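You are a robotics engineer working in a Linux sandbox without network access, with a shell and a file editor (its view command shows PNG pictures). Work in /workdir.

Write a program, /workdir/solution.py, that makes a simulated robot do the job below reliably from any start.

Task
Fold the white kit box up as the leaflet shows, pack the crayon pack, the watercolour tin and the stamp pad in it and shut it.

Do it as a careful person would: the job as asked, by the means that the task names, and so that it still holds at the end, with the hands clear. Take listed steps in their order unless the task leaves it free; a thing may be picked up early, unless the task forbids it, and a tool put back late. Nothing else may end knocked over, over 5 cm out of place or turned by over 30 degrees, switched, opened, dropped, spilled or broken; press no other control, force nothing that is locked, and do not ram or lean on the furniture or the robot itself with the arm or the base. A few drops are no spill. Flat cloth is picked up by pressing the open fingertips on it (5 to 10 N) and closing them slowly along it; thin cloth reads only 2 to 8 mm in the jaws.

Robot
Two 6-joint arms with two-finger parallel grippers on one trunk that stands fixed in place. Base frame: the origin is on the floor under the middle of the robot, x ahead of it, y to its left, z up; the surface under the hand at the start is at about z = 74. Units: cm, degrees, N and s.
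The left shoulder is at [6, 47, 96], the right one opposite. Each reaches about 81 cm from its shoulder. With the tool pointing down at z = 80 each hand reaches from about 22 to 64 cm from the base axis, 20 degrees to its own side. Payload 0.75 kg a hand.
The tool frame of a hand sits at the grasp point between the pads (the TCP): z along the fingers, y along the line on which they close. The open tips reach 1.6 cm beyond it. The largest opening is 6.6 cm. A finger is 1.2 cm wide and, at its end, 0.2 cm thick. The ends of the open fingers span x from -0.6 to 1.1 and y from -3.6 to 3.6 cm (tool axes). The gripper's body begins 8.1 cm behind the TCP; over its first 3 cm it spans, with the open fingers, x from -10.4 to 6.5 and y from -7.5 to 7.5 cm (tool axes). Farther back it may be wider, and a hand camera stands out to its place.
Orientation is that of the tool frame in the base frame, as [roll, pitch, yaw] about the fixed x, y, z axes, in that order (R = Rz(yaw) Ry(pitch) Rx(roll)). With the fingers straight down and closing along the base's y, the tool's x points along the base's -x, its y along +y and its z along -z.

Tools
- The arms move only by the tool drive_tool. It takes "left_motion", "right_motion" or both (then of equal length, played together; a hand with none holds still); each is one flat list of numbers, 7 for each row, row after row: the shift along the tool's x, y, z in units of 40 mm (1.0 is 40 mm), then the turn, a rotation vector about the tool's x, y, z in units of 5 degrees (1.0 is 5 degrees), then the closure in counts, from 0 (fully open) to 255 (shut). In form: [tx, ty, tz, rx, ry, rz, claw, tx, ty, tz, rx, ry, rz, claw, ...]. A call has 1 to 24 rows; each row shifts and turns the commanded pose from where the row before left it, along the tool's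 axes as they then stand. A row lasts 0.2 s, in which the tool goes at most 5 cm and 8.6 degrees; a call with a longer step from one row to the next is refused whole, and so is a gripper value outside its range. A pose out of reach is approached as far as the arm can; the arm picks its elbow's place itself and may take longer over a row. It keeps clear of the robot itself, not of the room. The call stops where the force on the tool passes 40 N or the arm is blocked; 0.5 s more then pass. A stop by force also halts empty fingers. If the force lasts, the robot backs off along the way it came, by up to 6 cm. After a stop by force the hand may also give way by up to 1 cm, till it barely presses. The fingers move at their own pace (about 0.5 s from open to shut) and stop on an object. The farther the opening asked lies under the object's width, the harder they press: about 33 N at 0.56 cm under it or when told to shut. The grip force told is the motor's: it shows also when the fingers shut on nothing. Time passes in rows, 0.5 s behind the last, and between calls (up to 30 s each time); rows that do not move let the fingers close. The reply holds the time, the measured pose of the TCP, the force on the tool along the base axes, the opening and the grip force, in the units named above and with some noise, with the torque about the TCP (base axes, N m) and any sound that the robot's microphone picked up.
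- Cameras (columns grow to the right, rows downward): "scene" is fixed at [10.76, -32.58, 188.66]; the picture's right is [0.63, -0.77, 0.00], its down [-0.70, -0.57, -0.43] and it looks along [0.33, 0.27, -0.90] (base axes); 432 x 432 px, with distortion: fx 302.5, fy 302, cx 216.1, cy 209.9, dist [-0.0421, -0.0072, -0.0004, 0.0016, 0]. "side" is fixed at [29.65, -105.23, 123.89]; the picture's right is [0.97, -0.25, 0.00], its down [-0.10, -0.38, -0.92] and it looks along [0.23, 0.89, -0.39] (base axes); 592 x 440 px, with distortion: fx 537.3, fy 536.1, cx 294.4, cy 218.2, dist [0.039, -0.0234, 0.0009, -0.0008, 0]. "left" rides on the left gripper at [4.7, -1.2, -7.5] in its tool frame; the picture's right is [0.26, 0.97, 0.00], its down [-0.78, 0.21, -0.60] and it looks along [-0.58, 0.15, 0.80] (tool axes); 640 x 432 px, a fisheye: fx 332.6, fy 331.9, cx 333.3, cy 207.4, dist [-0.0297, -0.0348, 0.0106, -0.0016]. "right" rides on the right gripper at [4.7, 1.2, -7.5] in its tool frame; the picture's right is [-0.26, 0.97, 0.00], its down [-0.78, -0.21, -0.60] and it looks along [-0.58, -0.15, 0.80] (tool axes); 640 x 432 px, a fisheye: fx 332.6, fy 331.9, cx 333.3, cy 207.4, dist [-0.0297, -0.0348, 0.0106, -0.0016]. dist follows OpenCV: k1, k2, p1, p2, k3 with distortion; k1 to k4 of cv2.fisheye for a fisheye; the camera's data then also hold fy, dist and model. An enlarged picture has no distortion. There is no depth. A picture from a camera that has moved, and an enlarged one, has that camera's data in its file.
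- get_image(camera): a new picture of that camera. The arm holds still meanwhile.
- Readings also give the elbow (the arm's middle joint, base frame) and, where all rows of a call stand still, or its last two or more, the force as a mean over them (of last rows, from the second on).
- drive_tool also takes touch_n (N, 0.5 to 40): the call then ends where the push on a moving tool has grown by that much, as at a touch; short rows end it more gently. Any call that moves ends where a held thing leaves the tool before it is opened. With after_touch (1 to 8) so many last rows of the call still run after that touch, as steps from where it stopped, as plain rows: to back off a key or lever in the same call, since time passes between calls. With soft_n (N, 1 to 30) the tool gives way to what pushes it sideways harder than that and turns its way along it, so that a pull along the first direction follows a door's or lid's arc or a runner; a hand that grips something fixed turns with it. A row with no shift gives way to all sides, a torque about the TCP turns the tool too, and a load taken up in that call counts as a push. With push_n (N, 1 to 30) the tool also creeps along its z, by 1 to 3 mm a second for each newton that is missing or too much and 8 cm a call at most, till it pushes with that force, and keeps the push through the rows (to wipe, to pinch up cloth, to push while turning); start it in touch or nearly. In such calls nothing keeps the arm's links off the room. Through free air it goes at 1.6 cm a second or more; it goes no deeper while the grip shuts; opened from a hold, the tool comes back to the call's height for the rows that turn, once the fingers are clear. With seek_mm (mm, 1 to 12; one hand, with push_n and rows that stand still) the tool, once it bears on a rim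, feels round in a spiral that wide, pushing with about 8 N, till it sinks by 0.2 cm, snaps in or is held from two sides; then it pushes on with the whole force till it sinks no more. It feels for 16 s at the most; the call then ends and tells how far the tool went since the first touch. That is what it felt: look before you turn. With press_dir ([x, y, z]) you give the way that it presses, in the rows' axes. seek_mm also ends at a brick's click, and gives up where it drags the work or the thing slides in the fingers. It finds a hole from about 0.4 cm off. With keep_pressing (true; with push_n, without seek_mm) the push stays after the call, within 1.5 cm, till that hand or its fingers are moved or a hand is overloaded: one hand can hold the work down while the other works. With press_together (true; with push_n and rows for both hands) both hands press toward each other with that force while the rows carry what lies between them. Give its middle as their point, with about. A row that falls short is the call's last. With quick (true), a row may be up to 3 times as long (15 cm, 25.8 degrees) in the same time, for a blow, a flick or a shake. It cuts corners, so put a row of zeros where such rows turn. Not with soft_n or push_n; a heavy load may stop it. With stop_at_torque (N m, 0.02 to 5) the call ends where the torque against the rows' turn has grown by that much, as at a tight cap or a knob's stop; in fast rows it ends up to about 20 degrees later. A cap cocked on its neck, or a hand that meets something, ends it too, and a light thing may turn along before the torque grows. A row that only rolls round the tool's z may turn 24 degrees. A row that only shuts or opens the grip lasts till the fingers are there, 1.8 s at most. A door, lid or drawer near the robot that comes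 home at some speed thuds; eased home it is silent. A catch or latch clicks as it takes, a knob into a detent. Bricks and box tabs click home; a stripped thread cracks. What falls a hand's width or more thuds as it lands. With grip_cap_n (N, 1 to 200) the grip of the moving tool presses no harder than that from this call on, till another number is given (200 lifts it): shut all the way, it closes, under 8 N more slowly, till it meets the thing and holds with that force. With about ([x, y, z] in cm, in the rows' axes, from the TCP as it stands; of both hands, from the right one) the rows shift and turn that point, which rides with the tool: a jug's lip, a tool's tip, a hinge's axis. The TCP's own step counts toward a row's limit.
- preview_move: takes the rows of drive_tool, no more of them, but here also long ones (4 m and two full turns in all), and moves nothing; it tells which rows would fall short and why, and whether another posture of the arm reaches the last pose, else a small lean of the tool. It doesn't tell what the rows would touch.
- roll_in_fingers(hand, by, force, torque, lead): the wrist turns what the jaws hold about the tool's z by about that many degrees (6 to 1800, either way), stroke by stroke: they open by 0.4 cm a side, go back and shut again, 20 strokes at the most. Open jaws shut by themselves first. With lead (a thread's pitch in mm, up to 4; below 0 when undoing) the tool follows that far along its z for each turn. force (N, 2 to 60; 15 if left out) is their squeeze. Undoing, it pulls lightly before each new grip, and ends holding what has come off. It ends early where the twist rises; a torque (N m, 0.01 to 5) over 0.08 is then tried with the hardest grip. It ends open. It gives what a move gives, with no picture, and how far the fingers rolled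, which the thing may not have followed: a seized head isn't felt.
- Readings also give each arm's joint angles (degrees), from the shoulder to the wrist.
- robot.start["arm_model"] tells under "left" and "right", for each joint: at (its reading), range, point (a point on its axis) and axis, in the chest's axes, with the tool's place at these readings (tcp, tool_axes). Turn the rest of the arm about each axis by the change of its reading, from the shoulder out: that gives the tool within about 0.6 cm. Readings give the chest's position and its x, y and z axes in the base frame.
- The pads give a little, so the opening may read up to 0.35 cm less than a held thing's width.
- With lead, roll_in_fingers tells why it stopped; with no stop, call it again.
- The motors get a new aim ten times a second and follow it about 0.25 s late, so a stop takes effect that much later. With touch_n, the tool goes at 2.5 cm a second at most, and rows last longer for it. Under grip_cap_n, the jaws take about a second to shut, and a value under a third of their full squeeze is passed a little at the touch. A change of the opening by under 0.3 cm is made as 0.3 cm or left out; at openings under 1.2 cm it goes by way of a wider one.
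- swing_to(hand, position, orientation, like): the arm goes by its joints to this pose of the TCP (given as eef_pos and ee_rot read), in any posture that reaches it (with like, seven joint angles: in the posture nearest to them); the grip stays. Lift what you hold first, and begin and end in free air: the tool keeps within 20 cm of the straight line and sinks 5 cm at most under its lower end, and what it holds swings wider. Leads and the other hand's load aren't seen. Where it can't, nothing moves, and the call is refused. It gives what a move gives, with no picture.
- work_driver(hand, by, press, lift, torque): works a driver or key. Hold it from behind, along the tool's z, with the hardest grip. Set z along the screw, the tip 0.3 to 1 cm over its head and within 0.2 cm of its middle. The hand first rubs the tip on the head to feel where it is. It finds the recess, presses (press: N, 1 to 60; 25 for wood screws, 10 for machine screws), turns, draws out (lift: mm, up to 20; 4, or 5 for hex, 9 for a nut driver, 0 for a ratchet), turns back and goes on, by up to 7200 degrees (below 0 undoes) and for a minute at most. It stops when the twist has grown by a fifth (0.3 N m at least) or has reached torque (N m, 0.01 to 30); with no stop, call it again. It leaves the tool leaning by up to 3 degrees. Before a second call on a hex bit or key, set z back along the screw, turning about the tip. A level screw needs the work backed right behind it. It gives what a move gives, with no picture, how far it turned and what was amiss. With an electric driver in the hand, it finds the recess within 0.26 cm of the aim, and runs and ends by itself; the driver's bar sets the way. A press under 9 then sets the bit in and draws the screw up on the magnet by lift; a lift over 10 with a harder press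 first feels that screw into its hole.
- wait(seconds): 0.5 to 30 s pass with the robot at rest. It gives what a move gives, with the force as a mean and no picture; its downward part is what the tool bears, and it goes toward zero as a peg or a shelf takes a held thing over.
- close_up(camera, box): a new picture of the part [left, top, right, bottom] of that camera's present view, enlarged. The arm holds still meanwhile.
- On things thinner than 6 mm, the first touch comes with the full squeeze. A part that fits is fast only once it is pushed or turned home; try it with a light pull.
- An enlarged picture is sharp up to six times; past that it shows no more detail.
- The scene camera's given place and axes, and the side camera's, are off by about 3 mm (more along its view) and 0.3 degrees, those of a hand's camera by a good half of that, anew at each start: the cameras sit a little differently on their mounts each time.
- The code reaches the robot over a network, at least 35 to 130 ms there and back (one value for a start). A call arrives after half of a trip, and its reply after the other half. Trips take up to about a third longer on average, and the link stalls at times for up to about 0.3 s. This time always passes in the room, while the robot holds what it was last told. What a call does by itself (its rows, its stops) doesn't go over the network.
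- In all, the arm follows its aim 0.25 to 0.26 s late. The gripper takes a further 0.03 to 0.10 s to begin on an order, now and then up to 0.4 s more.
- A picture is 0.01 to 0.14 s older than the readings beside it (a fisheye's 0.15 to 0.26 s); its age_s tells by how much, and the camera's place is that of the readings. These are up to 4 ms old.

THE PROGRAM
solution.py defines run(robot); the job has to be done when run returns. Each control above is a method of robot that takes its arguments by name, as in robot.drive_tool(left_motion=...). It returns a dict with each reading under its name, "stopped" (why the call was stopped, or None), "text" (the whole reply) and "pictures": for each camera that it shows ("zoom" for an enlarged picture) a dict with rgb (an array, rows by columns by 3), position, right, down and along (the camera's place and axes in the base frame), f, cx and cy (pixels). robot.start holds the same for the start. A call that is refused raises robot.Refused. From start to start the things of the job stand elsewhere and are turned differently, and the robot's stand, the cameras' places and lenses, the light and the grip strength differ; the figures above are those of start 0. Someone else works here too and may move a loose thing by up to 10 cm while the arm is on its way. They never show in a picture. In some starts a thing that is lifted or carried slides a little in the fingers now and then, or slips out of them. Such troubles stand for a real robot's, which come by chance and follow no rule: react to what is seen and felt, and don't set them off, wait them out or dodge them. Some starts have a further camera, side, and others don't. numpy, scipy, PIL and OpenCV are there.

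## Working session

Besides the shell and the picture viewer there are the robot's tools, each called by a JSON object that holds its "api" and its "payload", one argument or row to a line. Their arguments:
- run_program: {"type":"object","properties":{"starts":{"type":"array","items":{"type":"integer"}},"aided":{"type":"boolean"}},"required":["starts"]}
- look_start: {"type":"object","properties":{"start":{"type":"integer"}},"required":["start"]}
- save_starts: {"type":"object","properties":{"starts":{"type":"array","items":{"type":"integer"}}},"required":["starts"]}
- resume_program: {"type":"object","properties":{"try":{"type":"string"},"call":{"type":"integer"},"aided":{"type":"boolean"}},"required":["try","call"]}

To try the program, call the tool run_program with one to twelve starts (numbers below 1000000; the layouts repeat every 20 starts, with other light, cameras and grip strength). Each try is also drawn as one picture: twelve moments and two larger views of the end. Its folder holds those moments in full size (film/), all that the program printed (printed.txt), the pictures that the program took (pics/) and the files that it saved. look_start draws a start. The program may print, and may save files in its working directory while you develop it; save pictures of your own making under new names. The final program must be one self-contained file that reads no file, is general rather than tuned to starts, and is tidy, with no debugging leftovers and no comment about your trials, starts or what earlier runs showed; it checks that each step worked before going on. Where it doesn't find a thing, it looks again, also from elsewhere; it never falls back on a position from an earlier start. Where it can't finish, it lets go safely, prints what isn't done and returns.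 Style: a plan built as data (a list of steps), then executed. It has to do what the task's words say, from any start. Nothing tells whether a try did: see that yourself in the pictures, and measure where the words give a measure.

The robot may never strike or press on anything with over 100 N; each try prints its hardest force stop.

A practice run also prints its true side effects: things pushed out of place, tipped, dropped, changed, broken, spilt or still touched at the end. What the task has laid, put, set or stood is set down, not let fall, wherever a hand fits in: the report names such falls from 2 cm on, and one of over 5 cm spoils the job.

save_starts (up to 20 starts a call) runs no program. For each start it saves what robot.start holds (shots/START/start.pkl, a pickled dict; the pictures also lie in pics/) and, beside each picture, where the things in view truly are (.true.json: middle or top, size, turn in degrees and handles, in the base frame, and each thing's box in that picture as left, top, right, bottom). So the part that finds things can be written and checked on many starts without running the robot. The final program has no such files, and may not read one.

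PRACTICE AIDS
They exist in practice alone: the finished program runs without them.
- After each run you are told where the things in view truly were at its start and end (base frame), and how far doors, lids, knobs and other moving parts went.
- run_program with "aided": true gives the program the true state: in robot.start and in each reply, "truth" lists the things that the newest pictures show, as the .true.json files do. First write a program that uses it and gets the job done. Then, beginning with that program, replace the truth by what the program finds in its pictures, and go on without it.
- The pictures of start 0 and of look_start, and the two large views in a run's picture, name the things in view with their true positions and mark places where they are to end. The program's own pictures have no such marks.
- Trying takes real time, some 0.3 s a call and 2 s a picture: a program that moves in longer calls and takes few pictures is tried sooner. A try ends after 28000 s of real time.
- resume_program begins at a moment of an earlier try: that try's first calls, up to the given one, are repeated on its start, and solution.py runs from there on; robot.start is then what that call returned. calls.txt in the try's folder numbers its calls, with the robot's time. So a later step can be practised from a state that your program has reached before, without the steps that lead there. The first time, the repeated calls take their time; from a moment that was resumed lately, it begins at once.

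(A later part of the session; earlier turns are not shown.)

{"api": "run_program", "payload": {
  "starts": [33,21,13,10,3,6],
  "aided": true
}}

```text
start 33: the program ran to its end; ended at 220 s after 210 calls; force stops 0; side effects: none; picture: runs/094_start33/film.png
truly, at the start (base frame, cm): white kit box middle [39.9, -0.3, 74.1], turned -152.0 degrees; crayon pack middle [37.3, 30.4, 75.4], turned -79.0 degrees; white kit box inside top [40.0, -0.5, 74.3], turned -152.0 degrees; watercolour tin middle [46.4, 31.6, 75.4], turned -84.0 degrees; stamp pad middle [55.5, 32.9, 75.5], turned -78.0 degrees; white kit box right side middle [29.2, -5.9, 74.1], turned to 0.0 degrees (shut 90.0, open 0.0); goods board middle [46.4, 31.6, 74.3], turned -82.0 degrees; white kit box right front ear middle [24.2, 3.6, 74.1], turned to -0.0 degrees (shut 90.0, open 0.0); white kit box inner wall middle [32.1, 14.5, 74.1], turned to -0.0 degrees (shut 90.0, open 0.0); white kit box right back ear middle [34.3, -15.4, 74.1], turned to 0.0 degrees (shut 90.0, open 0.0); white kit box front wall middle [34.8, 9.3, 74.1], turned to -0.0 degrees (shut 90.0, open 0.0); white kit box wall top middle [33.4, 11.9, 74.1], turned to -0.0 degrees (shut 90.0, open 0.0); white kit box back wall middle [45.0, -9.9, 74.1], turned to -0.0 degrees (shut 90.0, open 0.0); white kit box left front ear middle [45.5, 14.8, 74.1], turned to -0.0 degrees (shut 90.0, open 0.0); white kit box right lid wing middle [40.2, -24.4, 74.1], turned to 0.0 degrees (shut 90.0, open 0.0); white kit box left side middle [50.6, 5.3, 74.1], turned to 0.0 degrees (shut 90.0, open 0.0)
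truly, at the end (base frame, cm): white kit box middle [37.8, -6.8, 74.2], turned -152.0 degrees; crayon pack middle [37.3, 30.4, 75.4], turned -79.0 degrees; white kit box inside top [37.8, -7.0, 74.3], turned -152.0 degrees; watercolour tin middle [46.4, 31.6, 75.4], turned -84.0 degrees; stamp pad middle [55.5, 32.9, 75.5], turned -78.0 degrees; goods board middle [46.4, 31.6, 74.3], turned -82.0 degrees; white kit box right lid wing middle [38.1, -30.9, 74.2], turned to 0.2 degrees (shut 90.0, open 0.0); white kit box right back ear middle [32.1, -22.0, 74.2], turned to 1.2 degrees (shut 90.0, open 0.0); white kit box inner wall middle [29.9, 8.0, 74.6], turned to 6.2 degrees (shut 90.0, open 0.0); white kit box wall top middle [31.3, 5.4, 74.2], turned to 4.0 degrees (shut 90.0, open 0.0); white kit box left front ear middle [43.4, 8.3, 74.2], turned to -0.0 degrees (shut 90.0, open 0.0); white kit box lid middle [47.6, -25.5, 74.2], turned to -0.0 degrees (shut 90.0, open 0.0); white kit box front wall middle [32.7, 2.8, 74.2], turned to -0.5 degrees (shut 90.0, open 0.0); white kit box right side middle [27.1, -12.5, 74.2], turned to -0.0 degrees (shut 90.0, open 0.0); white kit box lid flap middle [52.2, -34.2, 74.2], turned to 0.6 degrees (shut 90.0, open 0.0); white kit box back wall middle [42.8, -16.4, 74.2], turned to 0.2 degrees (shut 90.0, open 0.0)
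truly, parts that move: white kit box right side turns from 90 (shut) to 0 (open) degrees: 0 at the start, 0 to 0 on the way, -0 at the end; white kit box right front ear turns from 90 (shut) to 0 (open) degrees: -0 at the start, -0.3 to 0.6 on the way, 0.3 at the end; white kit box inner wall turns from 90 (shut) to 0 (open) degrees: -0 at the start, -0 to 18.8 on the way, 6.2 at the end; white kit box right back ear turns from 90 (shut) to 0 (open) degrees: 0 at the start, 0 to 3 on the way, 1.2 at the end; white kit box front wall turns from 90 (shut) to 0 (open) degrees: -0 at the start, -1.9 to 11.6 on the way, -0.5 at the end; white kit box wall top turns from 90 (shut) to 0 (open) degrees: -0 at the start, -0.4 to 16.6 on the way, 4 at the end; white kit box back wall turns from 90 (shut) to 0 (open) degrees: -0 at the start, -0 to 3.8 on the way, 0.2 at the end; white kit box left front ear turns from 90 (shut) to 0 (open) degrees: -0 at the start, -0 to 0.3 on the way, -0 at the end

start 21: the program ran to its end; ended at 70 s after 64 calls; force stops 0; side effects: none; picture: runs/094_start21/film.png
truly, at the start (base frame, cm): white kit box middle [45.2, -5.1, 74.1], turned 179.0 degrees; crayon pack middle [36.2, 35.4, 75.4], turned -98.0 degrees; white kit box inside top [45.2, -5.3, 74.3], turned 179.0 degrees; watercolour tin middle [45.2, 33.6, 75.4], turned -103.0 degrees; stamp pad middle [54.2, 31.8, 75.5], turned -97.0 degrees; white kit box right side middle [33.2, -4.9, 74.1], turned to 0.0 degrees (shut 90.0, open 0.0); white kit box right front ear middle [33.4, 5.8, 74.1], turned to -0.0 degrees (shut 90.0, open 0.0); white kit box right back ear middle [33.0, -15.7, 74.1], turned to 0.0 degrees (shut 90.0, open 0.0);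 white kit box front wall middle [45.4, 5.7, 74.1], turned to -0.0 degrees (shut 90.0, open 0.0); white kit box back wall middle [45.1, -16.0, 74.1], turned to -0.0 degrees (shut 90.0, open 0.0); white kit box wall top middle [45.5, 8.7, 74.1], turned to -0.0 degrees (shut 90.0, open 0.0); white kit box inner wall middle [45.5, 11.6, 74.1], turned to -0.0 degrees (shut 90.0, open 0.0); white kit box right lid wing middle [33.9, -26.4, 74.1], turned to 0.0 degrees (shut 90.0, open 0.0); goods board middle [45.2, 33.6, 74.3], turned -101.0 degrees; white kit box lid middle [44.9, -26.3, 74.1], turned to -0.0 degrees (shut 90.0, open 0.0); white kit box left side middle [57.3, -5.3, 74.1], turned to 0.0 degrees (shut 90.0, open 0.0)
truly, at the end (base frame, cm): white kit box middle [39.1, -1.5, 74.2], turned -168.0 degrees; crayon pack middle [36.2, 35.4, 75.4], turned -98.0 degrees; white kit box inside top [39.1, -1.6, 74.3], turned -168.0 degrees; watercolour tin middle [45.2, 33.6, 75.4], turned -103.0 degrees; stamp pad middle [54.2, 31.8, 75.5], turned -97.0 degrees; white kit box inner wall middle [35.8, 13.8, 76.4], turned to 51.8 degrees (shut 90.0, open 0.0); white kit box wall top middle [36.2, 12.0, 74.2], turned to 4.1 degrees (shut 90.0, open 0.0); white kit box front wall middle [36.8, 9.1, 74.2], turned to 0.6 degrees (shut 90.0, open 0.0); white kit box right front ear middle [25.0, 6.5, 74.3], turned to 1.1 degrees (shut 90.0, open 0.0); white kit box left front ear middle [48.6, 11.6, 74.2], turned to -0.0 degrees (shut 90.0, open 0.0); white kit box right side middle [27.3, -4.0, 74.2], turned to 1.3 degrees (shut 90.0, open 0.0); goods board middle [45.2, 33.6, 74.3], turned -101.0 degrees; white kit box left side middle [50.9, 1.1, 74.2], turned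 to 1.2 degrees (shut 90.0, open 0.0); white kit box right lid wing middle [32.9, -24.8, 74.2], turned to 0.5 degrees (shut 90.0, open 0.0); white kit box back wall middle [41.4, -12.1, 74.2], turned to -0.0 degrees (shut 90.0, open 0.0); white kit box right back ear middle [29.6, -14.5, 74.3], turned to 1.0 degrees (shut 90.0, open 0.0)
truly, parts that move: white kit box right side turns from 90 (shut) to 0 (open) degrees: 0 at the start, 0 to 2.7 on the way, 1.3 at the end; white kit box right front ear turns from 90 (shut) to 0 (open) degrees: -0 at the start, -0.8 to 1.2 on the way, 1.1 at the end; white kit box right back ear turns from 90 (shut) to 0 (open) degrees: 0 at the start, 0 to 1.2 on the way, 1 at the end; white kit box front wall turns from 90 (shut) to 0 (open) degrees: -0 at the start, -0 to 11.2 on the way, 0.6 at the end; white kit box back wall turns from 90 (shut) to 0 (open) degrees: -0 at the start, -0 to 3.5 on the way, -0 at the end; white kit box wall top turns from 90 (shut) to 0 (open) degrees: -0 at the start, -0.2 to 15.1 on the way, 4.1 at the end; white kit box inner wall turns from 90 (shut) to 0 (open) degrees: -0 at the start, -0 to 93.4 on the way, 51.8 at the end; white kit box right lid wing turns from 90 (shut) to 0 (open) degrees: 0 at the start, 0 to 0.5 on the way, 0.5 at the end

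start 13: the program ran to its end; ended at 229 s after 221 calls; force stops 0; side effects: none; picture: runs/094_start13/film.png
truly, at the start (base frame, cm): white kit box middle [39.9, -0.3, 74.1], turned -152.0 degrees; crayon pack middle [37.3, 30.4, 75.4], turned -79.0 degrees; white kit box inside top [40.0, -0.5, 74.3], turned -152.0 degrees; watercolour tin middle [46.4, 31.6, 75.4], turned -84.0 degrees; stamp pad middle [55.5, 32.9, 75.5], turned -78.0 degrees; white kit box right side middle [29.2, -5.9, 74.1], turned to 0.0 degrees (shut 90.0, open 0.0); white kit box back wall middle [45.0, -9.9, 74.1], turned to -0.0 degrees (shut 90.0, open 0.0); white kit box front wall middle [34.8, 9.3, 74.1], turned to -0.0 degrees (shut 90.0, open 0.0); white kit box right back ear middle [34.3, -15.4, 74.1], turned to 0.0 degrees (shut 90.0, open 0.0); white kit box right front ear middle [24.2, 3.6, 74.1], turned to -0.0 degrees (shut 90.0, open 0.0); white kit box wall top middle [33.4, 11.9, 74.1], turned to -0.0 degrees (shut 90.0, open 0.0); white kit box left side middle [50.6, 5.3, 74.1], turned to 0.0 degrees (shut 90.0, open 0.0); white kit box inner wall middle [32.1, 14.5, 74.1], turned to -0.0 degrees (shut 90.0, open 0.0); white kit box left back ear middle [55.6, -4.2, 74.1], turned to 0.0 degrees (shut 90.0, open 0.0); white kit box left front ear middle [45.5, 14.8, 74.1], turned to -0.0 degrees (shut 90.0, open 0.0); white kit box lid middle [49.8, -19.0, 74.1], turned to -0.0 degrees (shut 90.0, open 0.0)
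truly, at the end (base frame, cm): white kit box middle [37.3, -4.4, 74.2], turned -155.0 degrees; crayon pack middle [37.3, 30.4, 75.4], turned -79.0 degrees; white kit box inside top [37.4, -4.6, 74.3], turned -155.0 degrees; watercolour tin middle [46.4, 31.6, 75.4], turned -84.0 degrees; stamp pad middle [55.5, 32.9, 75.5], turned -78.0 degrees; goods board middle [46.4, 31.6, 74.3], turned -82.0 degrees; white kit box right lid wing middle [36.6, -28.5, 74.2], turned to 0.0 degrees (shut 90.0, open 0.0); white kit box inner wall middle [30.1, 10.7, 74.4], turned to 4.8 degrees (shut 90.0, open 0.0); white kit box wall top middle [31.4, 8.1, 74.2], turned to 0.6 degrees (shut 90.0, open 0.0); white kit box right back ear middle [31.0, -19.3, 74.2], turned to 1.1 degrees (shut 90.0, open 0.0); white kit box left front ear middle [43.6, 10.5, 74.2], turned to 0.2 degrees (shut 90.0, open 0.0); white kit box front wall middle [32.7, 5.4, 74.2], turned to -0.6 degrees (shut 90.0, open 0.0); white kit box lid middle [46.4, -23.5, 74.1], turned to -0.0 degrees (shut 90.0, open 0.0); white kit box lid flap middle [50.6, -32.4, 74.2], turned to 0.6 degrees (shut 90.0, open 0.0); white kit box back wall middle [41.9, -14.2, 74.1], turned to 0.1 degrees (shut 90.0, open 0.0); white kit box right side middle [26.4, -9.6, 74.2], turned to 0.0 degrees (shut 90.0, open 0.0)
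truly, parts that move: white kit box right side turns from 90 (shut) to 0 (open) degrees: 0 at the start, 0 to 0 on the way, 0 at the end; white kit box back wall turns from 90 (shut) to 0 (open) degrees: -0 at the start, -0 to 3.7 on the way, 0.1 at the end; white kit box front wall turns from 90 (shut) to 0 (open) degrees: -0 at the start, -0.7 to 11.9 on the way, -0.6 at the end; white kit box right back ear turns from 90 (shut) to 0 (open) degrees: 0 at the start, 0 to 3.1 on the way, 1.1 at the end; white kit box right front ear turns from 90 (shut) to 0 (open) degrees: -0 at the start, -0.2 to -0 on the way, -0.2 at the end; white kit box wall top turns from 90 (shut) to 0 (open) degrees: -0 at the start, -1.8 to 14.8 on the way, 0.6 at the end; white kit box left side turns from 90 (shut) to 0 (open) degrees: 0 at the start, 0 to 1 on the way, 0.7 at the end; white kit box inner wall turns from 90 (shut) to 0 (open) degrees: -0 at the start, -0 to 18.1 on the way, 4.8 at the end

start 10: the program ran to its end; ended at 88 s after 91 calls; force stops 0; side effects: none; picture: runs/094_start10/film.png
truly, at the start (base frame, cm): white kit box middle [44.8, -3.3, 74.1], turned 151.0 degrees; crayon pack middle [32.3, 32.9, 75.4], turned -85.0 degrees; white kit box inside top [44.8, -3.4, 74.3], turned 151.0 degrees; watercolour tin middle [41.5, 33.2, 75.4], turned -90.0 degrees; stamp pad middle [50.7, 33.6, 75.5], turned -84.0 degrees; white kit box right back ear middle [29.1, -6.8, 74.1], turned to 0.0 degrees (shut 90.0, open 0.0); white kit box right side middle [34.3, 2.6, 74.1], turned to 0.0 degrees (shut 90.0, open 0.0); white kit box right lid wing middle [24.8, -16.7, 74.1], turned to 0.0 degrees (shut 90.0, open 0.0); white kit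 box back wall middle [39.6, -12.8, 74.1], turned to -0.0 degrees (shut 90.0, open 0.0); white kit box right front ear middle [39.6, 12.0, 74.1], turned to -0.0 degrees (shut 90.0, open 0.0); goods board middle [41.5, 33.2, 74.3], turned -88.0 degrees; white kit box lid middle [34.5, -21.7, 74.1], turned to 0.0 degrees (shut 90.0, open 0.0); white kit box front wall middle [50.1, 6.2, 74.1], turned to -0.0 degrees (shut 90.0, open 0.0); white kit box wall top middle [51.6, 8.8, 74.1], turned to -0.0 degrees (shut 90.0, open 0.0); white kit box left back ear middle [50.1, -18.6, 74.1], turned to 0.0 degrees (shut 90.0, open 0.0); white kit box inner wall middle [53.0, 11.3, 74.1], turned to -0.0 degrees (shut 90.0, open 0.0)
truly, at the end (base frame, cm): white kit box middle [39.8, -0.6, 74.2], turned -165.0 degrees; crayon pack middle [32.3, 32.9, 75.4], turned -85.0 degrees; white kit box inside top [39.9, -0.8, 74.3], turned -165.0 degrees; watercolour tin middle [41.5, 33.2, 75.4], turned -90.0 degrees; stamp pad middle [50.7, 33.6, 75.5], turned -84.0 degrees; white kit box inner wall middle [35.7, 14.3, 76.4], turned to 54.9 degrees (shut 90.0, open 0.0); white kit box wall top middle [36.2, 12.7, 74.2], turned to 3.7 degrees (shut 90.0, open 0.0); white kit box front wall middle [37.0, 9.8, 74.2], turned to -0.0 degrees (shut 90.0, open 0.0); white kit box right front ear middle [25.4, 6.5, 74.2], turned to 0.1 degrees (shut 90.0, open 0.0); white kit box left front ear middle [48.6, 12.9, 74.2], turned to 0.0 degrees (shut 90.0, open 0.0); white kit box right side middle [28.2, -3.8, 74.2], turned to 0.0 degrees (shut 90.0, open 0.0); goods board middle [41.5, 33.2, 74.3], turned -88.0 degrees; white kit box left side middle [51.5, 2.6, 74.2], turned to 0.1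 degrees (shut 90.0, open 0.0); white kit box right lid wing middle [34.9, -24.2, 74.2], turned to 0.1 degrees (shut 90.0, open 0.0); white kit box back wall middle [42.7, -11.1, 74.1], turned to 0.0 degrees (shut 90.0, open 0.0); white kit box right back ear middle [31.1, -14.2, 74.2], turned to 1.1 degrees (shut 90.0, open 0.0)
truly, parts that move: white kit box right back ear turns from 90 (shut) to 0 (open) degrees: 0 at the start, 0 to 3.2 on the way, 1.1 at the end; white kit box right side turns from 90 (shut) to 0 (open) degrees: 0 at the start, 0 to 0 on the way, 0 at the end; white kit box right lid wing turns from 90 (shut) to 0 (open) degrees: 0 at the start, 0 to 0.1 on the way, 0.1 at the end; white kit box back wall turns from 90 (shut) to 0 (open) degrees: -0 at the start, -0 to 3.1 on the way, 0 at the end; white kit box right front ear turns from 90 (shut) to 0 (open) degrees: -0 at the start, -0 to 0.1 on the way, 0.1 at the end; white kit box lid turns from 90 (shut) to 0 (open) degrees: 0 at the start, 0 to 5.3 on the way, 4 at the end; white kit box front wall turns from 90 (shut) to 0 (open) degrees: -0 at the start, -0 to 8.6 on the way, -0 at the end; white kit box wall top turns from 90 (shut) to 0 (open) degrees: -0 at the start, -0.1 to 13.5 on the way, 3.7 at the end

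start 3: the program ran to its end; ended at 62 s after 61 calls; force stops 0; side effects: none; picture: runs/094_start3/film.png
truly, at the start (base frame, cm): white kit box middle [42.9, -4.2, 74.1], turned -157.0 degrees; crayon pack middle [36.9, 34.0, 75.4], turned -85.0 degrees; white kit box inside top [43.0, -4.3, 74.3], turned -157.0 degrees; watercolour tin middle [46.1, 34.2, 75.4], turned -90.0 degrees; stamp pad middle [55.3, 34.5, 75.5], turned -84.0 degrees; white kit box right front ear middle [27.7, 1.0, 74.1], turned to -0.0 degrees (shut 90.0, open 0.0); white kit box right side middle [31.8, -8.9, 74.1], turned to 0.0 degrees (shut 90.0, open 0.0); white kit box front wall middle [38.7, 5.8, 74.1], turned to -0.0 degrees (shut 90.0, open 0.0); white kit box wall top middle [37.6, 8.5, 74.1], turned to -0.0 degrees (shut 90.0, open 0.0); white kit box inner wall middle [36.4, 11.2, 74.1], turned to -0.0 degrees (shut 90.0, open 0.0); white kit box right back ear middle [36.0, -18.8, 74.1], turned to 0.0 degrees (shut 90.0, open 0.0); goods board middle [46.1, 34.2, 74.3], turned -88.0 degrees; white kit box back wall middle [47.1, -14.2, 74.1], turned to -0.0 degrees (shut 90.0, open 0.0); white kit box left front ear middle [49.9, 10.4, 74.1], turned to -0.0 degrees (shut 90.0, open 0.0); white kit box left side middle [54.1, 0.5, 74.1], turned to 0.0 degrees (shut 90.0, open 0.0); white kit box right lid wing middle [41.1, -28.2, 74.1], turned to 0.0 degrees (shut 90.0, open 0.0)
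truly, at the end (base frame, cm): white kit box middle [40.5, -0.5, 74.2], turned -167.0 degrees; crayon pack middle [36.9, 34.0, 75.4], turned -85.0 degrees; white kit box inside top [40.5, -0.7, 74.3], turned -167.0 degrees; watercolour tin middle [46.1, 34.2, 75.4], turned -90.0 degrees; stamp pad middle [55.3, 34.5, 75.5], turned -84.0 degrees; white kit box inner wall middle [36.9, 14.7, 76.4], turned to 51.8 degrees (shut 90.0, open 0.0); white kit box wall top middle [37.3, 12.9, 74.3], turned to 3.3 degrees (shut 90.0, open 0.0); white kit box front wall middle [38.0, 10.0, 74.2], turned to 0.9 degrees (shut 90.0, open 0.0); white kit box right front ear middle [26.3, 7.2, 74.2], turned to 0.0 degrees (shut 90.0, open 0.0); white kit box left front ear middle [49.8, 12.7, 74.2], turned to 0.0 degrees (shut 90.0, open 0.0); white kit box right side middle [28.7, -3.3, 74.2], turned to 1.2 degrees (shut 90.0, open 0.0); goods board middle [46.1, 34.2, 74.3], turned -88.0 degrees; white kit box left side middle [52.2, 2.2, 74.2], turned to 1.2 degrees (shut 90.0, open 0.0); white kit box right lid wing middle [34.7, -23.9, 74.2], turned to 0.4 degrees (shut 90.0, open 0.0); white kit box back wall middle [43.0, -11.1, 74.2], turned to -0.0 degrees (shut 90.0, open 0.0); white kit box right back ear middle [31.2, -13.8, 74.3], turned to 1.0 degrees (shut 90.0, open 0.0)
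truly, parts that move: white kit box right front ear turns from 90 (shut) to 0 (open) degrees: -0 at the start, -0 to -0 on the way, 0 at the end; white kit box right side turns from 90 (shut) to 0 (open) degrees: 0 at the start, 0 to 1.6 on the way, 1.2 at the end; white kit box front wall turns from 90 (shut) to 0 (open) degrees: -0 at the start, -0 to 11.5 on the way, 0.9 at the end; white kit box wall top turns from 90 (shut) to 0 (open) degrees: -0 at the start, -0.2 to 14.3 on the way, 3.3 at the end; white kit box inner wall turns from 90 (shut) to 0 (open) degrees: -0 at the start, -0 to 93.6 on the way, 51.8 at the end; white kit box right back ear turns from 90 (shut) to 0 (open) degrees: 0 at the start, 0 to 2.8 on the way, 1 at the end; white kit box back wall turns from 90 (shut) to 0 (open) degrees: -0 at the start, -0 to 3.4 on the way, -0 at the end; white kit box left front ear turns from 90 (shut) to 0 (open) degrees: -0 at the start, -0 to -0 on the way, 0 at the end

start 6: the program ran to its end; ended at 74 s after 76 calls; force stops 0; side effects: none; picture: runs/094_start6/film.png
truly, at the start (base frame, cm): white kit box middle [40.8, -1.6, 74.1], turned 168.0 degrees; crayon pack middle [32.2, 35.3, 75.4], turned -93.0 degrees; white kit box inside top [40.7, -1.7, 74.3], turned 168.0 degrees; watercolour tin middle [41.4, 34.2, 75.4], turned -98.0 degrees; stamp pad middle [50.5, 33.2, 75.5], turned -92.0 degrees; white kit box right side middle [29.0, 1.0, 74.1], turned to 0.0 degrees (shut 90.0, open 0.0); white kit box right back ear middle [26.7, -9.5, 74.1], turned to 0.0 degrees (shut 90.0, open 0.0); white kit box right front ear middle [31.3, 11.5, 74.1], turned to -0.0 degrees (shut 90.0, open 0.0); white kit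 box back wall middle [38.4, -12.1, 74.1], turned to -0.0 degrees (shut 90.0, open 0.0); white kit box front wall middle [43.1, 9.0, 74.1], turned to -0.0 degrees (shut 90.0, open 0.0); white kit box wall top middle [43.7, 11.9, 74.1], turned to -0.0 degrees (shut 90.0, open 0.0); white kit box inner wall middle [44.3, 14.8, 74.1], turned to -0.0 degrees (shut 90.0, open 0.0); white kit box right lid wing middle [25.4, -20.2, 74.1], turned to 0.0 degrees (shut 90.0, open 0.0); white kit box lid middle [36.2, -22.2, 74.1], turned to -0.0 degrees (shut 90.0, open 0.0); white kit box left side middle [52.5, -4.2, 74.1], turned to 0.0 degrees (shut 90.0, open 0.0); goods board middle [41.4, 34.2, 74.3], turned -96.0 degrees
truly, at the end (base frame, cm): white kit box middle [39.6, -1.5, 74.2], turned -167.0 degrees; crayon pack middle [32.2, 35.3, 75.4], turned -93.0 degrees; white kit box inside top [39.6, -1.7, 74.3], turned -167.0 degrees; watercolour tin middle [41.4, 34.2, 75.4], turned -98.0 degrees; stamp pad middle [50.5, 33.2, 75.5], turned -92.0 degrees; white kit box inner wall middle [35.9, 13.6, 76.4], turned to 52.7 degrees (shut 90.0, open 0.0); white kit box wall top middle [36.3, 11.9, 74.2], turned to 4.5 degrees (shut 90.0, open 0.0); white kit box front wall middle [37.0, 9.0, 74.2], turned to -0.0 degrees (shut 90.0, open 0.0); white kit box right front ear middle [25.3, 6.1, 74.2], turned to 0.0 degrees (shut 90.0, open 0.0); white kit box left front ear middle [48.8, 11.7, 74.2], turned to 0.0 degrees (shut 90.0, open 0.0); white kit box right side middle [27.8, -4.4, 74.2], turned to 0.1 degrees (shut 90.0, open 0.0); goods board middle [41.4, 34.2, 74.3], turned -96.0 degrees; white kit box left side middle [51.3, 1.3, 74.2], turned to 0.0 degrees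 (shut 90.0, open 0.0); white kit box right lid wing middle [33.9, -25.0, 74.2], turned to 0.1 degrees (shut 90.0, open 0.0); white kit box back wall middle [42.1, -12.1, 74.1], turned to 0.0 degrees (shut 90.0, open 0.0); white kit box right back ear middle [30.4, -14.8, 74.2], turned to 1.1 degrees (shut 90.0, open 0.0)
truly, parts that move: white kit box right side turns from 90 (shut) to 0 (open) degrees: 0 at the start, 0 to 0.1 on the way, 0.1 at the end; white kit box right back ear turns from 90 (shut) to 0 (open) degrees: 0 at the start, 0 to 3.1 on the way, 1.1 at the end; white kit box right front ear turns from 90 (shut) to 0 (open) degrees: -0 at the start, -0 to -0 on the way, 0 at the end; white kit box back wall turns from 90 (shut) to 0 (open) degrees: -0 at the start, -0 to 2.9 on the way, 0 at the end; white kit box front wall turns from 90 (shut) to 0 (open) degrees: -0 at the start, -0 to 9.1 on the way, -0 at the end; white kit box wall top turns from 90 (shut) to 0 (open) degrees: -0 at the start, -0.1 to 15.4 on the way, 4.5 at the end; white kit box inner wall turns from 90 (shut) to 0 (open) degrees: -0 at the start, -0 to 94.8 on the way, 52.7 at the end; white kit box right lid wing turns from 90 (shut) to 0 (open) degrees: 0 at the start, 0 to 0.1 on the way, 0.1 at the end
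```

```bash
cd /workdir && cut -c1-260 runs/094_start13/out.txt | head -50; echo; cut -c1-260 runs/094_start33/out.txt | head -30; echo; cut -c1-260 runs/093_start33/out.txt | head -40
```

```text
[6] 4s <lambda>: [39.9 -0.3 74.1] th 28 up [ 0. -0.] 
== mark 0 call 6 t 4
== crease the inner wall as a handle
[10] 13s approach: [39.9 -0.3 74.1] th 28 up [ 0. -0.] 
[18] 22s approach: [39.9 -0.3 74.2] th 28 up [ 0. -0.]  | L [ 2.3 14.   0.3] e[ 0.3 -0.  -0. ] F[ 2 -8 21] w0.0
[25] 29s drag: [37.5 -3.1 74.1] th 28 up [ 0. -0.]  | L [ 2.3 13.9  0.3] e[ 1.   0.3 -0. ] F[ 7  7 20] w0.0 | R [ -2.4 -28.1   0.4] e[ 0.2  0.1 -0. ] F[10  0  0] w0.0
[28] 30s drag: [36.9 -3.8 74.1] th 27 up [ 0. -0.]  | L [ 2.3 14.   0.3] e[ 0.9  0.4 -0. ] F[ 7 11 22] w0.0 | R [ -3.7 -28.    0.5] e[ 0.2  0.1 -0. ] F[11  1 -1] w0.0
[31] 32s drag: [36.8 -3.9 74.1] th 27 up [ 0. -0.]  | L [ 2.3 14.   0.3] e[ 0.9  0.4 -0. ] F[ 5  8 21] w0.0 | R [ -4.7 -27.8   0.5] e[ 0.3  0.  -0. ] F[10 -1 -1] w0.0
[36] 35s approach: [36.8 -3.9 74.2] th 27 up [ 0. -0.]  | L [ 2.3 14.   0.3] e[ 0.9  0.4 -0. ] F[ 5  9 25] w0.0
[43] 40s drag: [36.7 -4.  74.1] th 26 up [ 0. -0.]  | L [ 2.3 14.   0.3] e[ 0.7  0.3 -0. ] F[ 4  4 25] w0.0 | R [ -0.7 -27.5   0.5] e[0.1 0.3 0. ] F[12 -2  0] w0.0
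[46] 41s drag: [36.7 -4.  74.1] th 26 up [ 0. -0.]  | L [ 2.3 14.   0.3] e[ 0.5  0.2 -0. ] F[ 2  2 25] w0.0 | R [ -1.3 -27.4   0.4] e[ 0.1  0.2 -0. ] F[11 -1  0] w0.0
[49] 42s drag: [36.6 -4.  74.1] th 26 up [0. 0.]  | L [ 2.3 14.   0.3] e[ 0.2  0.1 -0. ] F[ 2 -6 18] w0.0 | R [ -2.  -27.3   0.5] e[-0.1  0.2  0. ] F[10 -1 -2] w0.0
[52] 44s drag: [36.6 -4.  74.2] th 26 up [0. 0.]  | L [ 2.3 14.1  0.3] e[-0.   0.1  0. ] F[  1 -11  12] w0.0 | R [ -2.2 -27.2   0.5] e[0.1 0.1 0. ] F[10 -1  1] w0.0
[56] 46s make_handle: [36.6 -4.  74.2] th 26 up [0. 0.]  | R [ -2.3 -27.2   0.4] e[ 0.1  0.1 -0. ] F[ 8 -2  0] w0.0
[60] 50s make_handle: [36.5 -4.  74.2] th 26 up [0. 0.]  | R [ -2.2 -27.2   0.5] e[-0.   0.2  0. ] F[ 6 -1 -1] w0.0
  [64] TXT left hand out of reach, approached as far as the arm can: row 5 (row 5: the arm would meet the robot's body; short by 1.5 cm and 2.0 degrees)
crease the inner wall as a handle: a pose is out of reach
[78] 74s <lambda>: [37.6 -7.3 74.2] th 28 up [0. 0.] 
[82] 80s approach: [37.6 -7.3 74.2] th 28 up [-0.  0.] 
[90] 88s approach: [37.6 -7.3 74.2] th 28 up [ 0. -0.]  | L [ 2.3 14.3  0.3] e[ 0.2  0.2 -0. ] F[ 1  1 21] w0.0
[97] 94s drag: [36.8 -4.8 74.1] th 26 up [0. 0.]  | L [ 2.4 14.9  0.3] e[-0.3 -0.  -0. ] F[ -2 -10   6] w0.0 | R [ -0.5 -27.6   0.5] e[-0.1 -0.4  0. ] F[10 -3  0] w0.0
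[100] 95s drag: [36.7 -4.1 74.2] th 25 up [ 0. -0.]  | L [ 2.4 15.   0.3] e[-0.4 -0.1 -0. ] F[ -2 -10   7] w0.0 | R [ -0.7 -27.4   0.5] e[-0.1 -0.5  0. ] F[10 -1  0] w0.0
[104] 97s make_handle: [36.6 -4.1 74.2] th 25 up [0. 0.]  | R [ -0.8 -27.4   0.4] e[-0.2 -0.4  0. ] F[ 9 -2 -1] w0.0
[108] 101s make_handle: [36.6 -4.  74.2] th 25 up [0. 0.]  | R [ -0.8 -27.4   0.5] e[-0.2 -0.3  0.1] F[ 6  0 -1] w0.0
  [111] TXT left hand out of reach, approached as far as the arm can: row 5 (row 5: the arm would meet the robot's body; short by 1.5 cm and 1.0 degrees)
crease the inner wall as a handle: a pose is out of reach
[125] 124s <lambda>: [37.9 -7.3 74.2] th 28 up [0. 0.] 
[129] 130s approach: [37.9 -7.3 74.2] th 28 up [-0.  0.] 
[137] 139s approach: [37.9 -7.4 74.2] th 28 up [ 0. -0.]  | L [ 2.1 14.3  0.3] e[ 0.2  0.1 -0. ] F[ 0  2 25] w0.0
[144] 145s drag: [36.8 -4.7 74.2] th 26 up [ 0. -0.]  | L [ 2.2 14.8  0.3] e[-0.2 -0.   0. ] F[ -1 -10   8] w0.0 | R [ -0.3 -27.7   0.5] e[ 0.2 -0.5  0. ] F[ 9 -3  1] w0.0
[147] 146s drag: [36.6 -4.  74.2] th 25 up [ 0. -0.]  | L [ 2.2 14.9  0.4] e[-0.3 -0.   0. ] F[ -2 -11   5] w0.0 | R [ -0.4 -27.6   0.5] e[ 0.2 -0.4  0. ] F[10 -3  1] w0.0
[151] 148s make_handle: [36.6 -4.  74.2] th 25 up [0. 0.]  | R [ -0.4 -27.5   0.4] e[ 0.1 -0.3  0. ] F[ 8 -3  1] w0.0
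[155] 152s make_handle: [36.5 -3.9 74.2] th 25 up [0. 0.]  | R [ -0.5 -27.6   0.4] e[ 0.1 -0.2  0. ] F[ 6 -2  0] w0.0
  [158] TXT left hand out of reach, approached as far as the arm can: row 5 (row 5: the arm would meet the robot's body; short by 1.4 cm and 1.0 degrees) | stopped in row 6 (left hand): the held thing left the to
  [159] TXT left hand out of reach, approached as far as the arm can: row 1 (row 1: the arm would meet the robot's body; short by 1.0 cm and 6.0 degrees)
  [160] TXT left hand out of reach, approached as far as the arm can: row 1 (row 1: the arm would meet the robot's body; short by 1.3 cm and 5.0 degrees)
crease the inner wall as a handle: a pose is out of reach
[174] 177s <lambda>: [38.7 -6.3 74.2] th 29 up [0. 0.] inner=4
[178] 183s approach: [38.7 -6.3 74.2] th 29 up [-0.  0.] 
[186] 192s approach: [38.7 -6.4 74.2] th 29 up [-0.  0.] top=-2 inner=2 | L [ 2.1 14.3  0.3] e[ 0.1  0.1 -0. ] F[ 0  1 20] w0.0
[193] 198s drag: [37.  -4.4 74.2] th 26 up [-0.  0.]  | L [ 2.1 14.8  0.3] e[-0.1  0.2 -0. ] F[  0 -10   5] w0.0 | R [ -0.6 -27.9   0.5] e[ 0.1 -0.3  0.1] F[ 9 -2  2] w0.0
[196] 199s drag: [36.7 -4.  74.2] th 25 up [0. 0.]  | L [ 2.1 14.8  0.3] e[-0.1  0.2  0. ] F[ -1 -10   6] w0.0 | R [ -0.8 -27.8   0.5] e[ 0.2 -0.2  0. ] F[10 -3  1] w0.0
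[200] 201s make_handle: [36.7 -4.  74.2] th 25 up [-0.  0.]  | R [ -0.8 -27.7   0.5] e[ 0.2 -0.1  0. ] F[ 9 -2  1] w0.0
[204] 205s make_handle: [36.6 -3.9 74.2] th 25 up [-0.  0.]  | R [ -0.8 -27.7   0.5] e[ 0.1 -0.   0. ] F[ 6 -1  1] w0.0
  [207] TXT left hand out of reach, approached as far as the arm can: row 5 (row 5: the arm would meet the robot's body; short by 1.3 cm and 1.0 degrees)
crease the inner wall as a handle: a pose is out of reach
[221] 229s <lambda>: [37.3 -4.4 74.2] th 25 up [-0.  0.] top=1 inner=5
NOT DONE crease the inner wall as a handle
END [36.7 -4.4 74.1] th 26 up [0. 0.] inner=4 real 410

[6] 4s <lambda>: [39.9 -0.3 74.1] th 28 up [ 0. -0.] 
== mark 0 call 6 t 4
== crease the inner wall as a handle
[10] 13s approach: [39.9 -0.3 74.1] th 28 up [ 0. -0.] 
[18] 22s approach: [39.9 -0.3 74.2] th 28 up [ 0. -0.]  | L [ 1.7 13.9  0. ] e[-0.1 -0.  -0.1] F[ 1 -5 19] w0.0
[25] 28s drag: [38.1 -3.1 74.2] th 27 up [ 0. -0.]  | L [ 1.7 13.9 -0. ] e[ 1.2  0.5 -0.1] F[ 8 11 21] w0.0 | R [ -2.4 -28.4   0.4] e[ 0.1  0.1 -0. ] F[11  0  1] w0.0
[28] 30s drag: [37.2 -4.3 74.2] th 26 up [ 0. -0.]  | L [ 1.7 13.9 -0. ] e[ 1.2  0.4 -0.1] F[ 7 11 21] w0.0 | R [ -3.5 -28.3   0.4] e[ 0.1 -0.   0. ] F[11 -1 -1] w0.0
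[31] 30s drag: [37.  -4.4 74.1] th 26 up [ 0. -0.]  | L [ 1.8 13.9 -0. ] e[ 1.   0.3 -0.1] F[ 8 -4 19] w0.0 | R [ -4.2 -28.2   0.4] e[ 0.1 -0.1 -0. ] F[10 -2 -1] w0.0 ## off [-0.9  0.3 -0. ] 0d 
[36] 33s approach: [37.  -4.4 74.1] th 26 up [ 0. -0.]  | L [ 1.7 13.9 -0. ] e[ 1.   0.3 -0.1] F[ 7 -3 19] w0.0
[43] 38s drag: [36.8 -4.4 74.2] th 26 up [0. 0.]  | L [ 1.7 13.9  0. ] e[ 0.8  0.2 -0.1] F[ 4 -9 11] w0.0 | R [  0.  -27.8   0.4] e[0.1 0.  0. ] F[11 -1  0] w0.0
[47] 40s make_handle: [36.8 -4.4 74.2] th 26 up [0. 0.]  | R [ -0.  -27.8   0.3] e[-0.   0.1  0. ] F[ 8 -2 -1] w0.0
[51] 44s make_handle: [36.7 -4.4 74.2] th 26 up [-0.  0.]  | R [  0.  -27.8   0.4] e[-0.1  0.1  0. ] F[ 7 -1 -1] w0.0
  [54] TXT left hand out of reach, approached as far as the arm can: row 5 (row 5: the arm would meet the robot's body; short by 1.2 cm and 1.0 degrees)
  [55] TXT left hand out of reach, approached as far as the arm can: row 1 (row 1: the arm would meet the robot's body; short by 1.6 cm and 8.0 degrees)
crease the inner wall as a handle: a pose is out of reach
[69] 67s <lambda>: [39.2 -7.4 74.2] th 30 up [0. 0.] top=3 inner=5 ## off [-0.9  0.4 -0.1] 0d 
[73] 72s approach: [39.2 -7.4 74.2] th 30 up [-0.  0.]  ## off [-0.9  0.3 -0.1] 0d 
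[82] 83s approach: [39.3 -7.4 74.2] th 30 up [-0.  0.] top=-0 inner=2 | L [ 1.8 14.3 -0.2] e[-0.1  0.1 -0. ] F[ 0 -1 26] w0.0
[89] 88s drag: [37.3 -4.6 74.2] th 26 up [-0.  0.]  | L [ 1.8 14.6 -0.1] e[-0.1  0.   0.1] F[  0 -10   6] w0.0 | R [ -0.8 -27.8   0.4] e[ 0.1 -0.3  0.1] F[11 -2  1] w0.0
[92] 90s drag: [36.9 -4.3 74.2] th 25 up [-0.  0.]  | L [ 1.8 14.6 -0.1] e[-0.2  0.   0. ] F[-1 -9  7] w0.0 | R [ -1.  -27.7   0.4] e[ 0.1 -0.2  0. ] F[10 -2 -1] w0.0
[96] 92s make_handle: [36.9 -4.3 74.2] th 25 up [-0.  0.]  | R [ -1.1 -27.7   0.4] e[-0.  -0.2  0. ] F[ 9 -2  0] w0.0 ## off [-0.9  0.3 -0.1] 0d 
[100] 96s make_handle: [36.8 -4.2 74.2] th 25 up [-0.  0.]  | R [ -1.1 -27.7   0.4] e[-0.1 -0.1  0. ] F[ 7 -2  2] w0.0
  [103] TXT left hand out of reach, approached as far as the arm can: row 3 (row 3: the arm would meet the robot's body; short by 0.3 cm and 1.0 degrees)
  [104] TXT left hand out of reach, approached as far as the arm can: row 2 (row 2: the arm would meet the robot's body; short by 1.9 cm and 1.0 degrees)
crease the inner wall as a handle: a pose is out of reach
[118] 118s <lambda>: [37.7 -6.9 74.2] th 28 up [0. 0.] top=3 inner=6 ## off [-0.8  0.4 -0.1] 0d 
[122] 124s approach: [37.7 -6.9 74.2] th 28 up [-0.  0.] 
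[130] 133s approach: [37.7 -6.9 74.2] th 28 up [-0.  0.] top=-0 inner=2 | L [ 1.9 14.3 -0.2] e[-0.1  0.1 -0.1] F[ 1 -5 21] w0.0
[137] 138s drag: [36.8 -4.6 74.2] th 26 up [-0.  0.]  | L [ 1.9 14.5 -0.2] e[-0.3  0.2 -0.1] F[ -2 -10   6] w0.0 | R [ -0.2 -28.1   0.4] e[-0.1 -0.3  0. ] F[10 -3 -1] w0.0
[141] 140s make_handle: [36.8 -4.5 74.2] th 26 up [-0.  0.]  | R [ -0.2 -28.    0.4] e[-0.1 -0.2  0. ] F[ 7 -2  0] w0.0

[5] 4s <lambda>: [39.9 -0.3 74.1] th 28 up [ 0. -0.] 
== mark 0 call 5 t 4
== crease the inner wall as a handle
[9] 11s approach: [39.9 -0.3 74.1] th 28 up [ 0. -0.] flap=-4
[17] 20s approach: [39.9 -0.3 74.2] th 28 up [ 0. -0.] flap=-0 | L [ 1.9 14.   0.1] e[-0. -0. -0.] F[ 2 -6 20] w0.0
[25] 26s drag: [38.1 -3.2 74.1] th 27 up [0. 0.]  | L [ 1.9 14.   0. ] e[ 1.2  0.5 -0.1] F[ 8 11 21] w0.0 | R [ -3.  -28.4   0.2] e[0.  0.1 0. ] F[10 -1  0] w0.0
[29] 28s drag: [37.2 -4.4 74.1] th 26 up [ 0. -0.]  | L [ 1.9 14.   0.1] e[ 1.2  0.4 -0.1] F[ 7 10 22] w0.0 | R [ -4.3 -28.5   0.2] e[-0. -0. -0.] F[ 9 -1 -1] w0.0
[34] 31s approach: [37.2 -4.5 74.1] th 26 up [ 0. -0.]  | L [ 1.9 14.   0.1] e[ 1.2  0.4 -0.1] F[ 8  9 22] w0.0
[42] 36s drag: [37.  -4.6 74.1] th 26 up [ 0. -0.]  | L [ 1.9 14.  -0. ] e[ 1.   0.2 -0.1] F[ 6 -6 15] w0.0 | R [ -0.8 -27.9   0.2] e[ 0.1 -0.1 -0. ] F[11 -2 -1] w0.0
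[46] 37s drag: [36.6 -4.5 74.2] th 26 up [0. 0.]  | L [ 1.9 14.   0.1] e[ 0.7  0.3 -0.1] F[ 3 -9  9] w0.0 | R [ -1.1 -27.7   0.1] e[ 0.   0.  -0.1] F[10 -1  0] w0.0
[50] 39s make_handle: [36.5 -4.5 74.2] th 26 up [0. 0.] near=-2 | R [ -1.2 -27.7   0.1] e[-0.1  0.  -0.1] F[ 9 -2 -2] w0.0
[54] 44s make_handle: [36.5 -4.5 74.2] th 25 up [-0.  0.]  | R [ -1.2 -27.7   0.2] e[-0.2  0.1 -0. ] F[ 6 -1 -3] w0.0
  [57] TXT left hand out of reach, approached as far as the arm can: row 5 (row 5: the arm would meet the robot's body; short by 1.3 cm and 1.0 degrees)
crease the inner wall as a handle: a pose is out of reach
[70] 65s <lambda>: [37.5 -7.5 74.2] th 28 up [0. 0.] near=-0 ## off [-0.7  0.6 -0.1] 0d 
[74] 71s approach: [37.5 -7.5 74.2] th 28 up [-0.  0.] flap=-3 ## off [-0.7  0.5 -0.1] 0d 
[82] 80s approach: [37.5 -7.5 74.2] th 28 up [ 0. -0.] flap=0 FBE=-1 | L [ 1.9 14.1  0. ] e[-0.1  0.  -0. ] F[ 1 -8 21] w0.0
[90] 86s drag: [36.7 -4.9 74.2] th 26 up [ 0. -0.]  | L [ 2.1 14.4  0.1] e[-0.4  0.1  0. ] F[ -2 -10   6] w0.0 | R [ -0.5 -27.9   0.1] e[ 0.  -0.3 -0. ] F[ 9 -4  0] w0.0
[94] 87s drag: [36.7 -4.6 74.2] th 25 up [ 0. -0.]  | L [ 2.  14.4  0.1] e[-0.6  0.1 -0. ] F[-4 -8  7] w0.0 | R [ -0.6 -27.8   0.1] e[ 0.  -0.2  0. ] F[10 -3  0] w0.0 ## off [-0.7  0.5 -0. ] 0d 
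[98] 89s make_handle: [36.7 -4.5 74.2] th 25 up [0. 0.]  | R [ -0.6 -27.9   0.2] e[-0.  -0.2  0. ] F[ 8 -2 -1] w0.0
[102] 93s make_handle: [36.6 -4.5 74.2] th 25 up [-0.  0.] far=-2 | R [ -0.6 -27.8   0.2] e[-0.1 -0.1 -0. ] F[ 6 -1 -1] w0.0
  [105] TXT left hand out of reach, approached as far as the arm can: row 5 (row 5: the arm would meet the robot's body; short by 0.8 cm and 1.0 degrees)
  [106] TXT left hand out of reach, approached as far as the arm can: row 1 (row 1: the arm would meet the robot's body; short by 0.6 cm and 4.0 degrees)
  [107] TXT left hand out of reach, approached as far as the arm can: row 1 (row 1: the arm would meet the robot's body; short by 0.7 cm and 3.0 degrees)
  [108] TXT left hand out of reach, approached as far as the arm can: row 1 (row 1: the arm would meet the robot's body; short by 0.8 cm and 2.0 degrees)
[114] 109s make_handle: [37.3 -6.9 75.3] th 27 up [-0.  6.] front=8 top=8 inner=8 back=3 lid=3 flap=-3 far=0 FBE=3 | L [-7.3 18.3  2.5] e[ 0.2 -0.4  0.5] F[-1  0  2] w0.22 ## off [-0.8  0.6 -0.2] 1d 
  [115] TXT stopped in row 15 (left hand): the held thing left the tool; the commanded pose is now the measured one
crease the inner wall as a handle: the left hand does not hold the inner panel
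letting go: a way is beyond the left arm's joints
[125] 129s <lambda>: [41.6 -5.5 74.2] th 14 up [0. 0.] front=-0 top=-0 inner=0 back=0 lid=-0 flap=0 FBE=1 ## off [-0.8  0.6 -0.1] 0d top+14 inner-10
[129] 136s approach: [41.6 -5.5 74.2] th 14 up [0. 0.] flap=-3 ## off [-0.8  0.7 -0.1] 0d top+14 inner-10
[137] 145s approach: [41.6 -5.6 74.2] th 14 up [ 0. -0.] flap=0 | L [ 1.8 14.1  0.1] e[-0.2  0.1 -0. ] F[ 0  0 25] w0.0 ## off [-0.8  0.7 -0. ] 0d top+14 inner-10
[145] 151s drag: [38.3 -4.6 74.2] th 21 up [ 0. -0.]  | L [ 0.8 14.6  0.1] e[ 0.6  0.2 -0. ] F[ 5 -8  7] w0.0 | R [ -0.  -28.1  -0. ] e[-0.1 -0.5 -0. ] F[-10  -4  16] w0.0 ## off [-0.8  0.6 -0. ] 0d top+14 inner-10
[149] 152s drag: [37.  -4.5 74.2] th 24 up [-0.  0.]  | L [ 0.4 14.8  0.1] e[ 0.6  0.3 -0. ] F[ 5 -7  8] w0.0 | R [ -0.  -28.    0.1] e[-0.1 -0.5 -0. ] F[-10  -4  12] w0.0 ## off [-0.8  0.6 -0. ] 0d top+14 inner-10
[153] 154s make_handle: [37.  -4.5 74.2] th 24 up [0. 0.]  | R [ -0.  -28.    0.1] e[-0.1 -0.5 -0. ] F[-10  -4  13] w0.0 ## off [-0.8  0.6 -0. ] 1d top+14 inner-10
[157] 158s make_handle: [37.  -4.4 74.2] th 24 up [-0.  0.]  | R [ -0.  -28.    0.2] e[-0.  -0.4 -0. ] F[-8 -4 12] w0.0 ## off [-0.8  0.6 -0. ] 1d top+14 inner-10
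[167] 172s make_handle: [36.3 -4.2 75.3] th 25 up [-0.  6.] front=9 top=11 inner=12 back=3 lid=3 FBE=3 | L [-7.3 15.7  2.2] e[ 0.2  0.1 -0.1] F[ 0 -1  2] w0.19 ## off [-0.8  0.6 -0.3] 0d 
[175] 185s carry_out: [39.9 -2.8 74.2] th 9 up [ 0. -0.] front=1 top=4 inner=52 back=-0 lid=1 NBE=0 FBE=0 ## off [-0.9  0.7 -0.1] 1d 
== mark 1 call 175 t 185
== raise the near side wall
```

```bash
cd /workdir && for s in 21 10 3 6; do grep make_handle runs/094_start$s/out.txt | cut -c1-260; echo; done
```

```text
[38] 36s make_handle: [35.9 -3.9 74.2] th 25 up [-0.  0.]  | R [  0.4 -27.8   0.7] e[-0.  -0.6  0.1] F[-10  -5  14] w0.0
[42] 40s make_handle: [35.9 -3.9 74.2] th 25 up [0. 0.] FBE=0 | R [  0.4 -27.8   0.6] e[-0.  -0.5  0. ] F[-9 -3 13] w0.0
[55] 56s make_handle: [35.8 -3.4 75.5] th 29 up [-3.  5.] front=11 top=14 inner=14 back=3 FBE=4 | L [-7.6 15.5  2.4] e[ 0.3 -0.5  0.4] F[0 0 1] w0.25

[66] 56s make_handle: [36.4 -3.7 74.2] th 25 up [-0.  0.]  | R [ -2.4 -21.    0. ] e[-0.1  0.  -0. ] F[-10   1  14] w0.0
[70] 60s make_handle: [36.4 -3.7 74.2] th 25 up [-0.  0.]  | R [ -2.4 -21.   -0. ] e[-0. -0. -0.] F[-8  0 13] w0.0
[82] 75s make_handle: [35.9 -3.7 75.5] th 26 up [-0.  7.] front=9 top=10 inner=11 back=3 lid=2 NBE=3 FBE=4 | L [-7.4 15.5  2. ] e[ 0.3 -0.3  0.2] F[-1  0  2] w0.5

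[35] 31s make_handle: [36.7 -3.6 74.2] th 25 up [-0.  0.]  | R [ -2.6 -27.3   0.2] e[-0.1 -0.   0. ] F[ 8 -2 -2] w0.0
[39] 34s make_handle: [36.6 -3.6 74.2] th 25 up [0. 0.]  | R [ -2.7 -27.3   0.1] e[-0.2 -0.   0.1] F[ 7 -1 -2] w0.0
[52] 49s make_handle: [37.4 -4.8 74.6] th 29 up [-2.  1.] front=11 top=14 inner=17 near=0 far=2 | L [-7.6 17.2  4.2] e[ 0.2 -0.5  0.2] F[ 0 -2  0] w0.23

[50] 42s make_handle: [36.2 -4.  74.2] th 25 up [0. 0.]  | R [ -1.8 -21.2   0.6] e[-0.   0.1  0. ] F[ 3  3 14] w0.0
[54] 45s make_handle: [36.2 -4.  74.2] th 25 up [0. 0.]  | R [ -1.8 -21.2   0.6] e[-0.   0.1  0. ] F[ 4  3 11] w0.0
[67] 61s make_handle: [35.8 -4.  75.5] th 26 up [-0.  7.] front=9 top=11 inner=12 back=3 lid=2 NBE=3 FBE=4 | L [-7.7 15.7  1.9] e[ 0.3 -0.2  0.2] F[ 0 -1  2] w0.46
```

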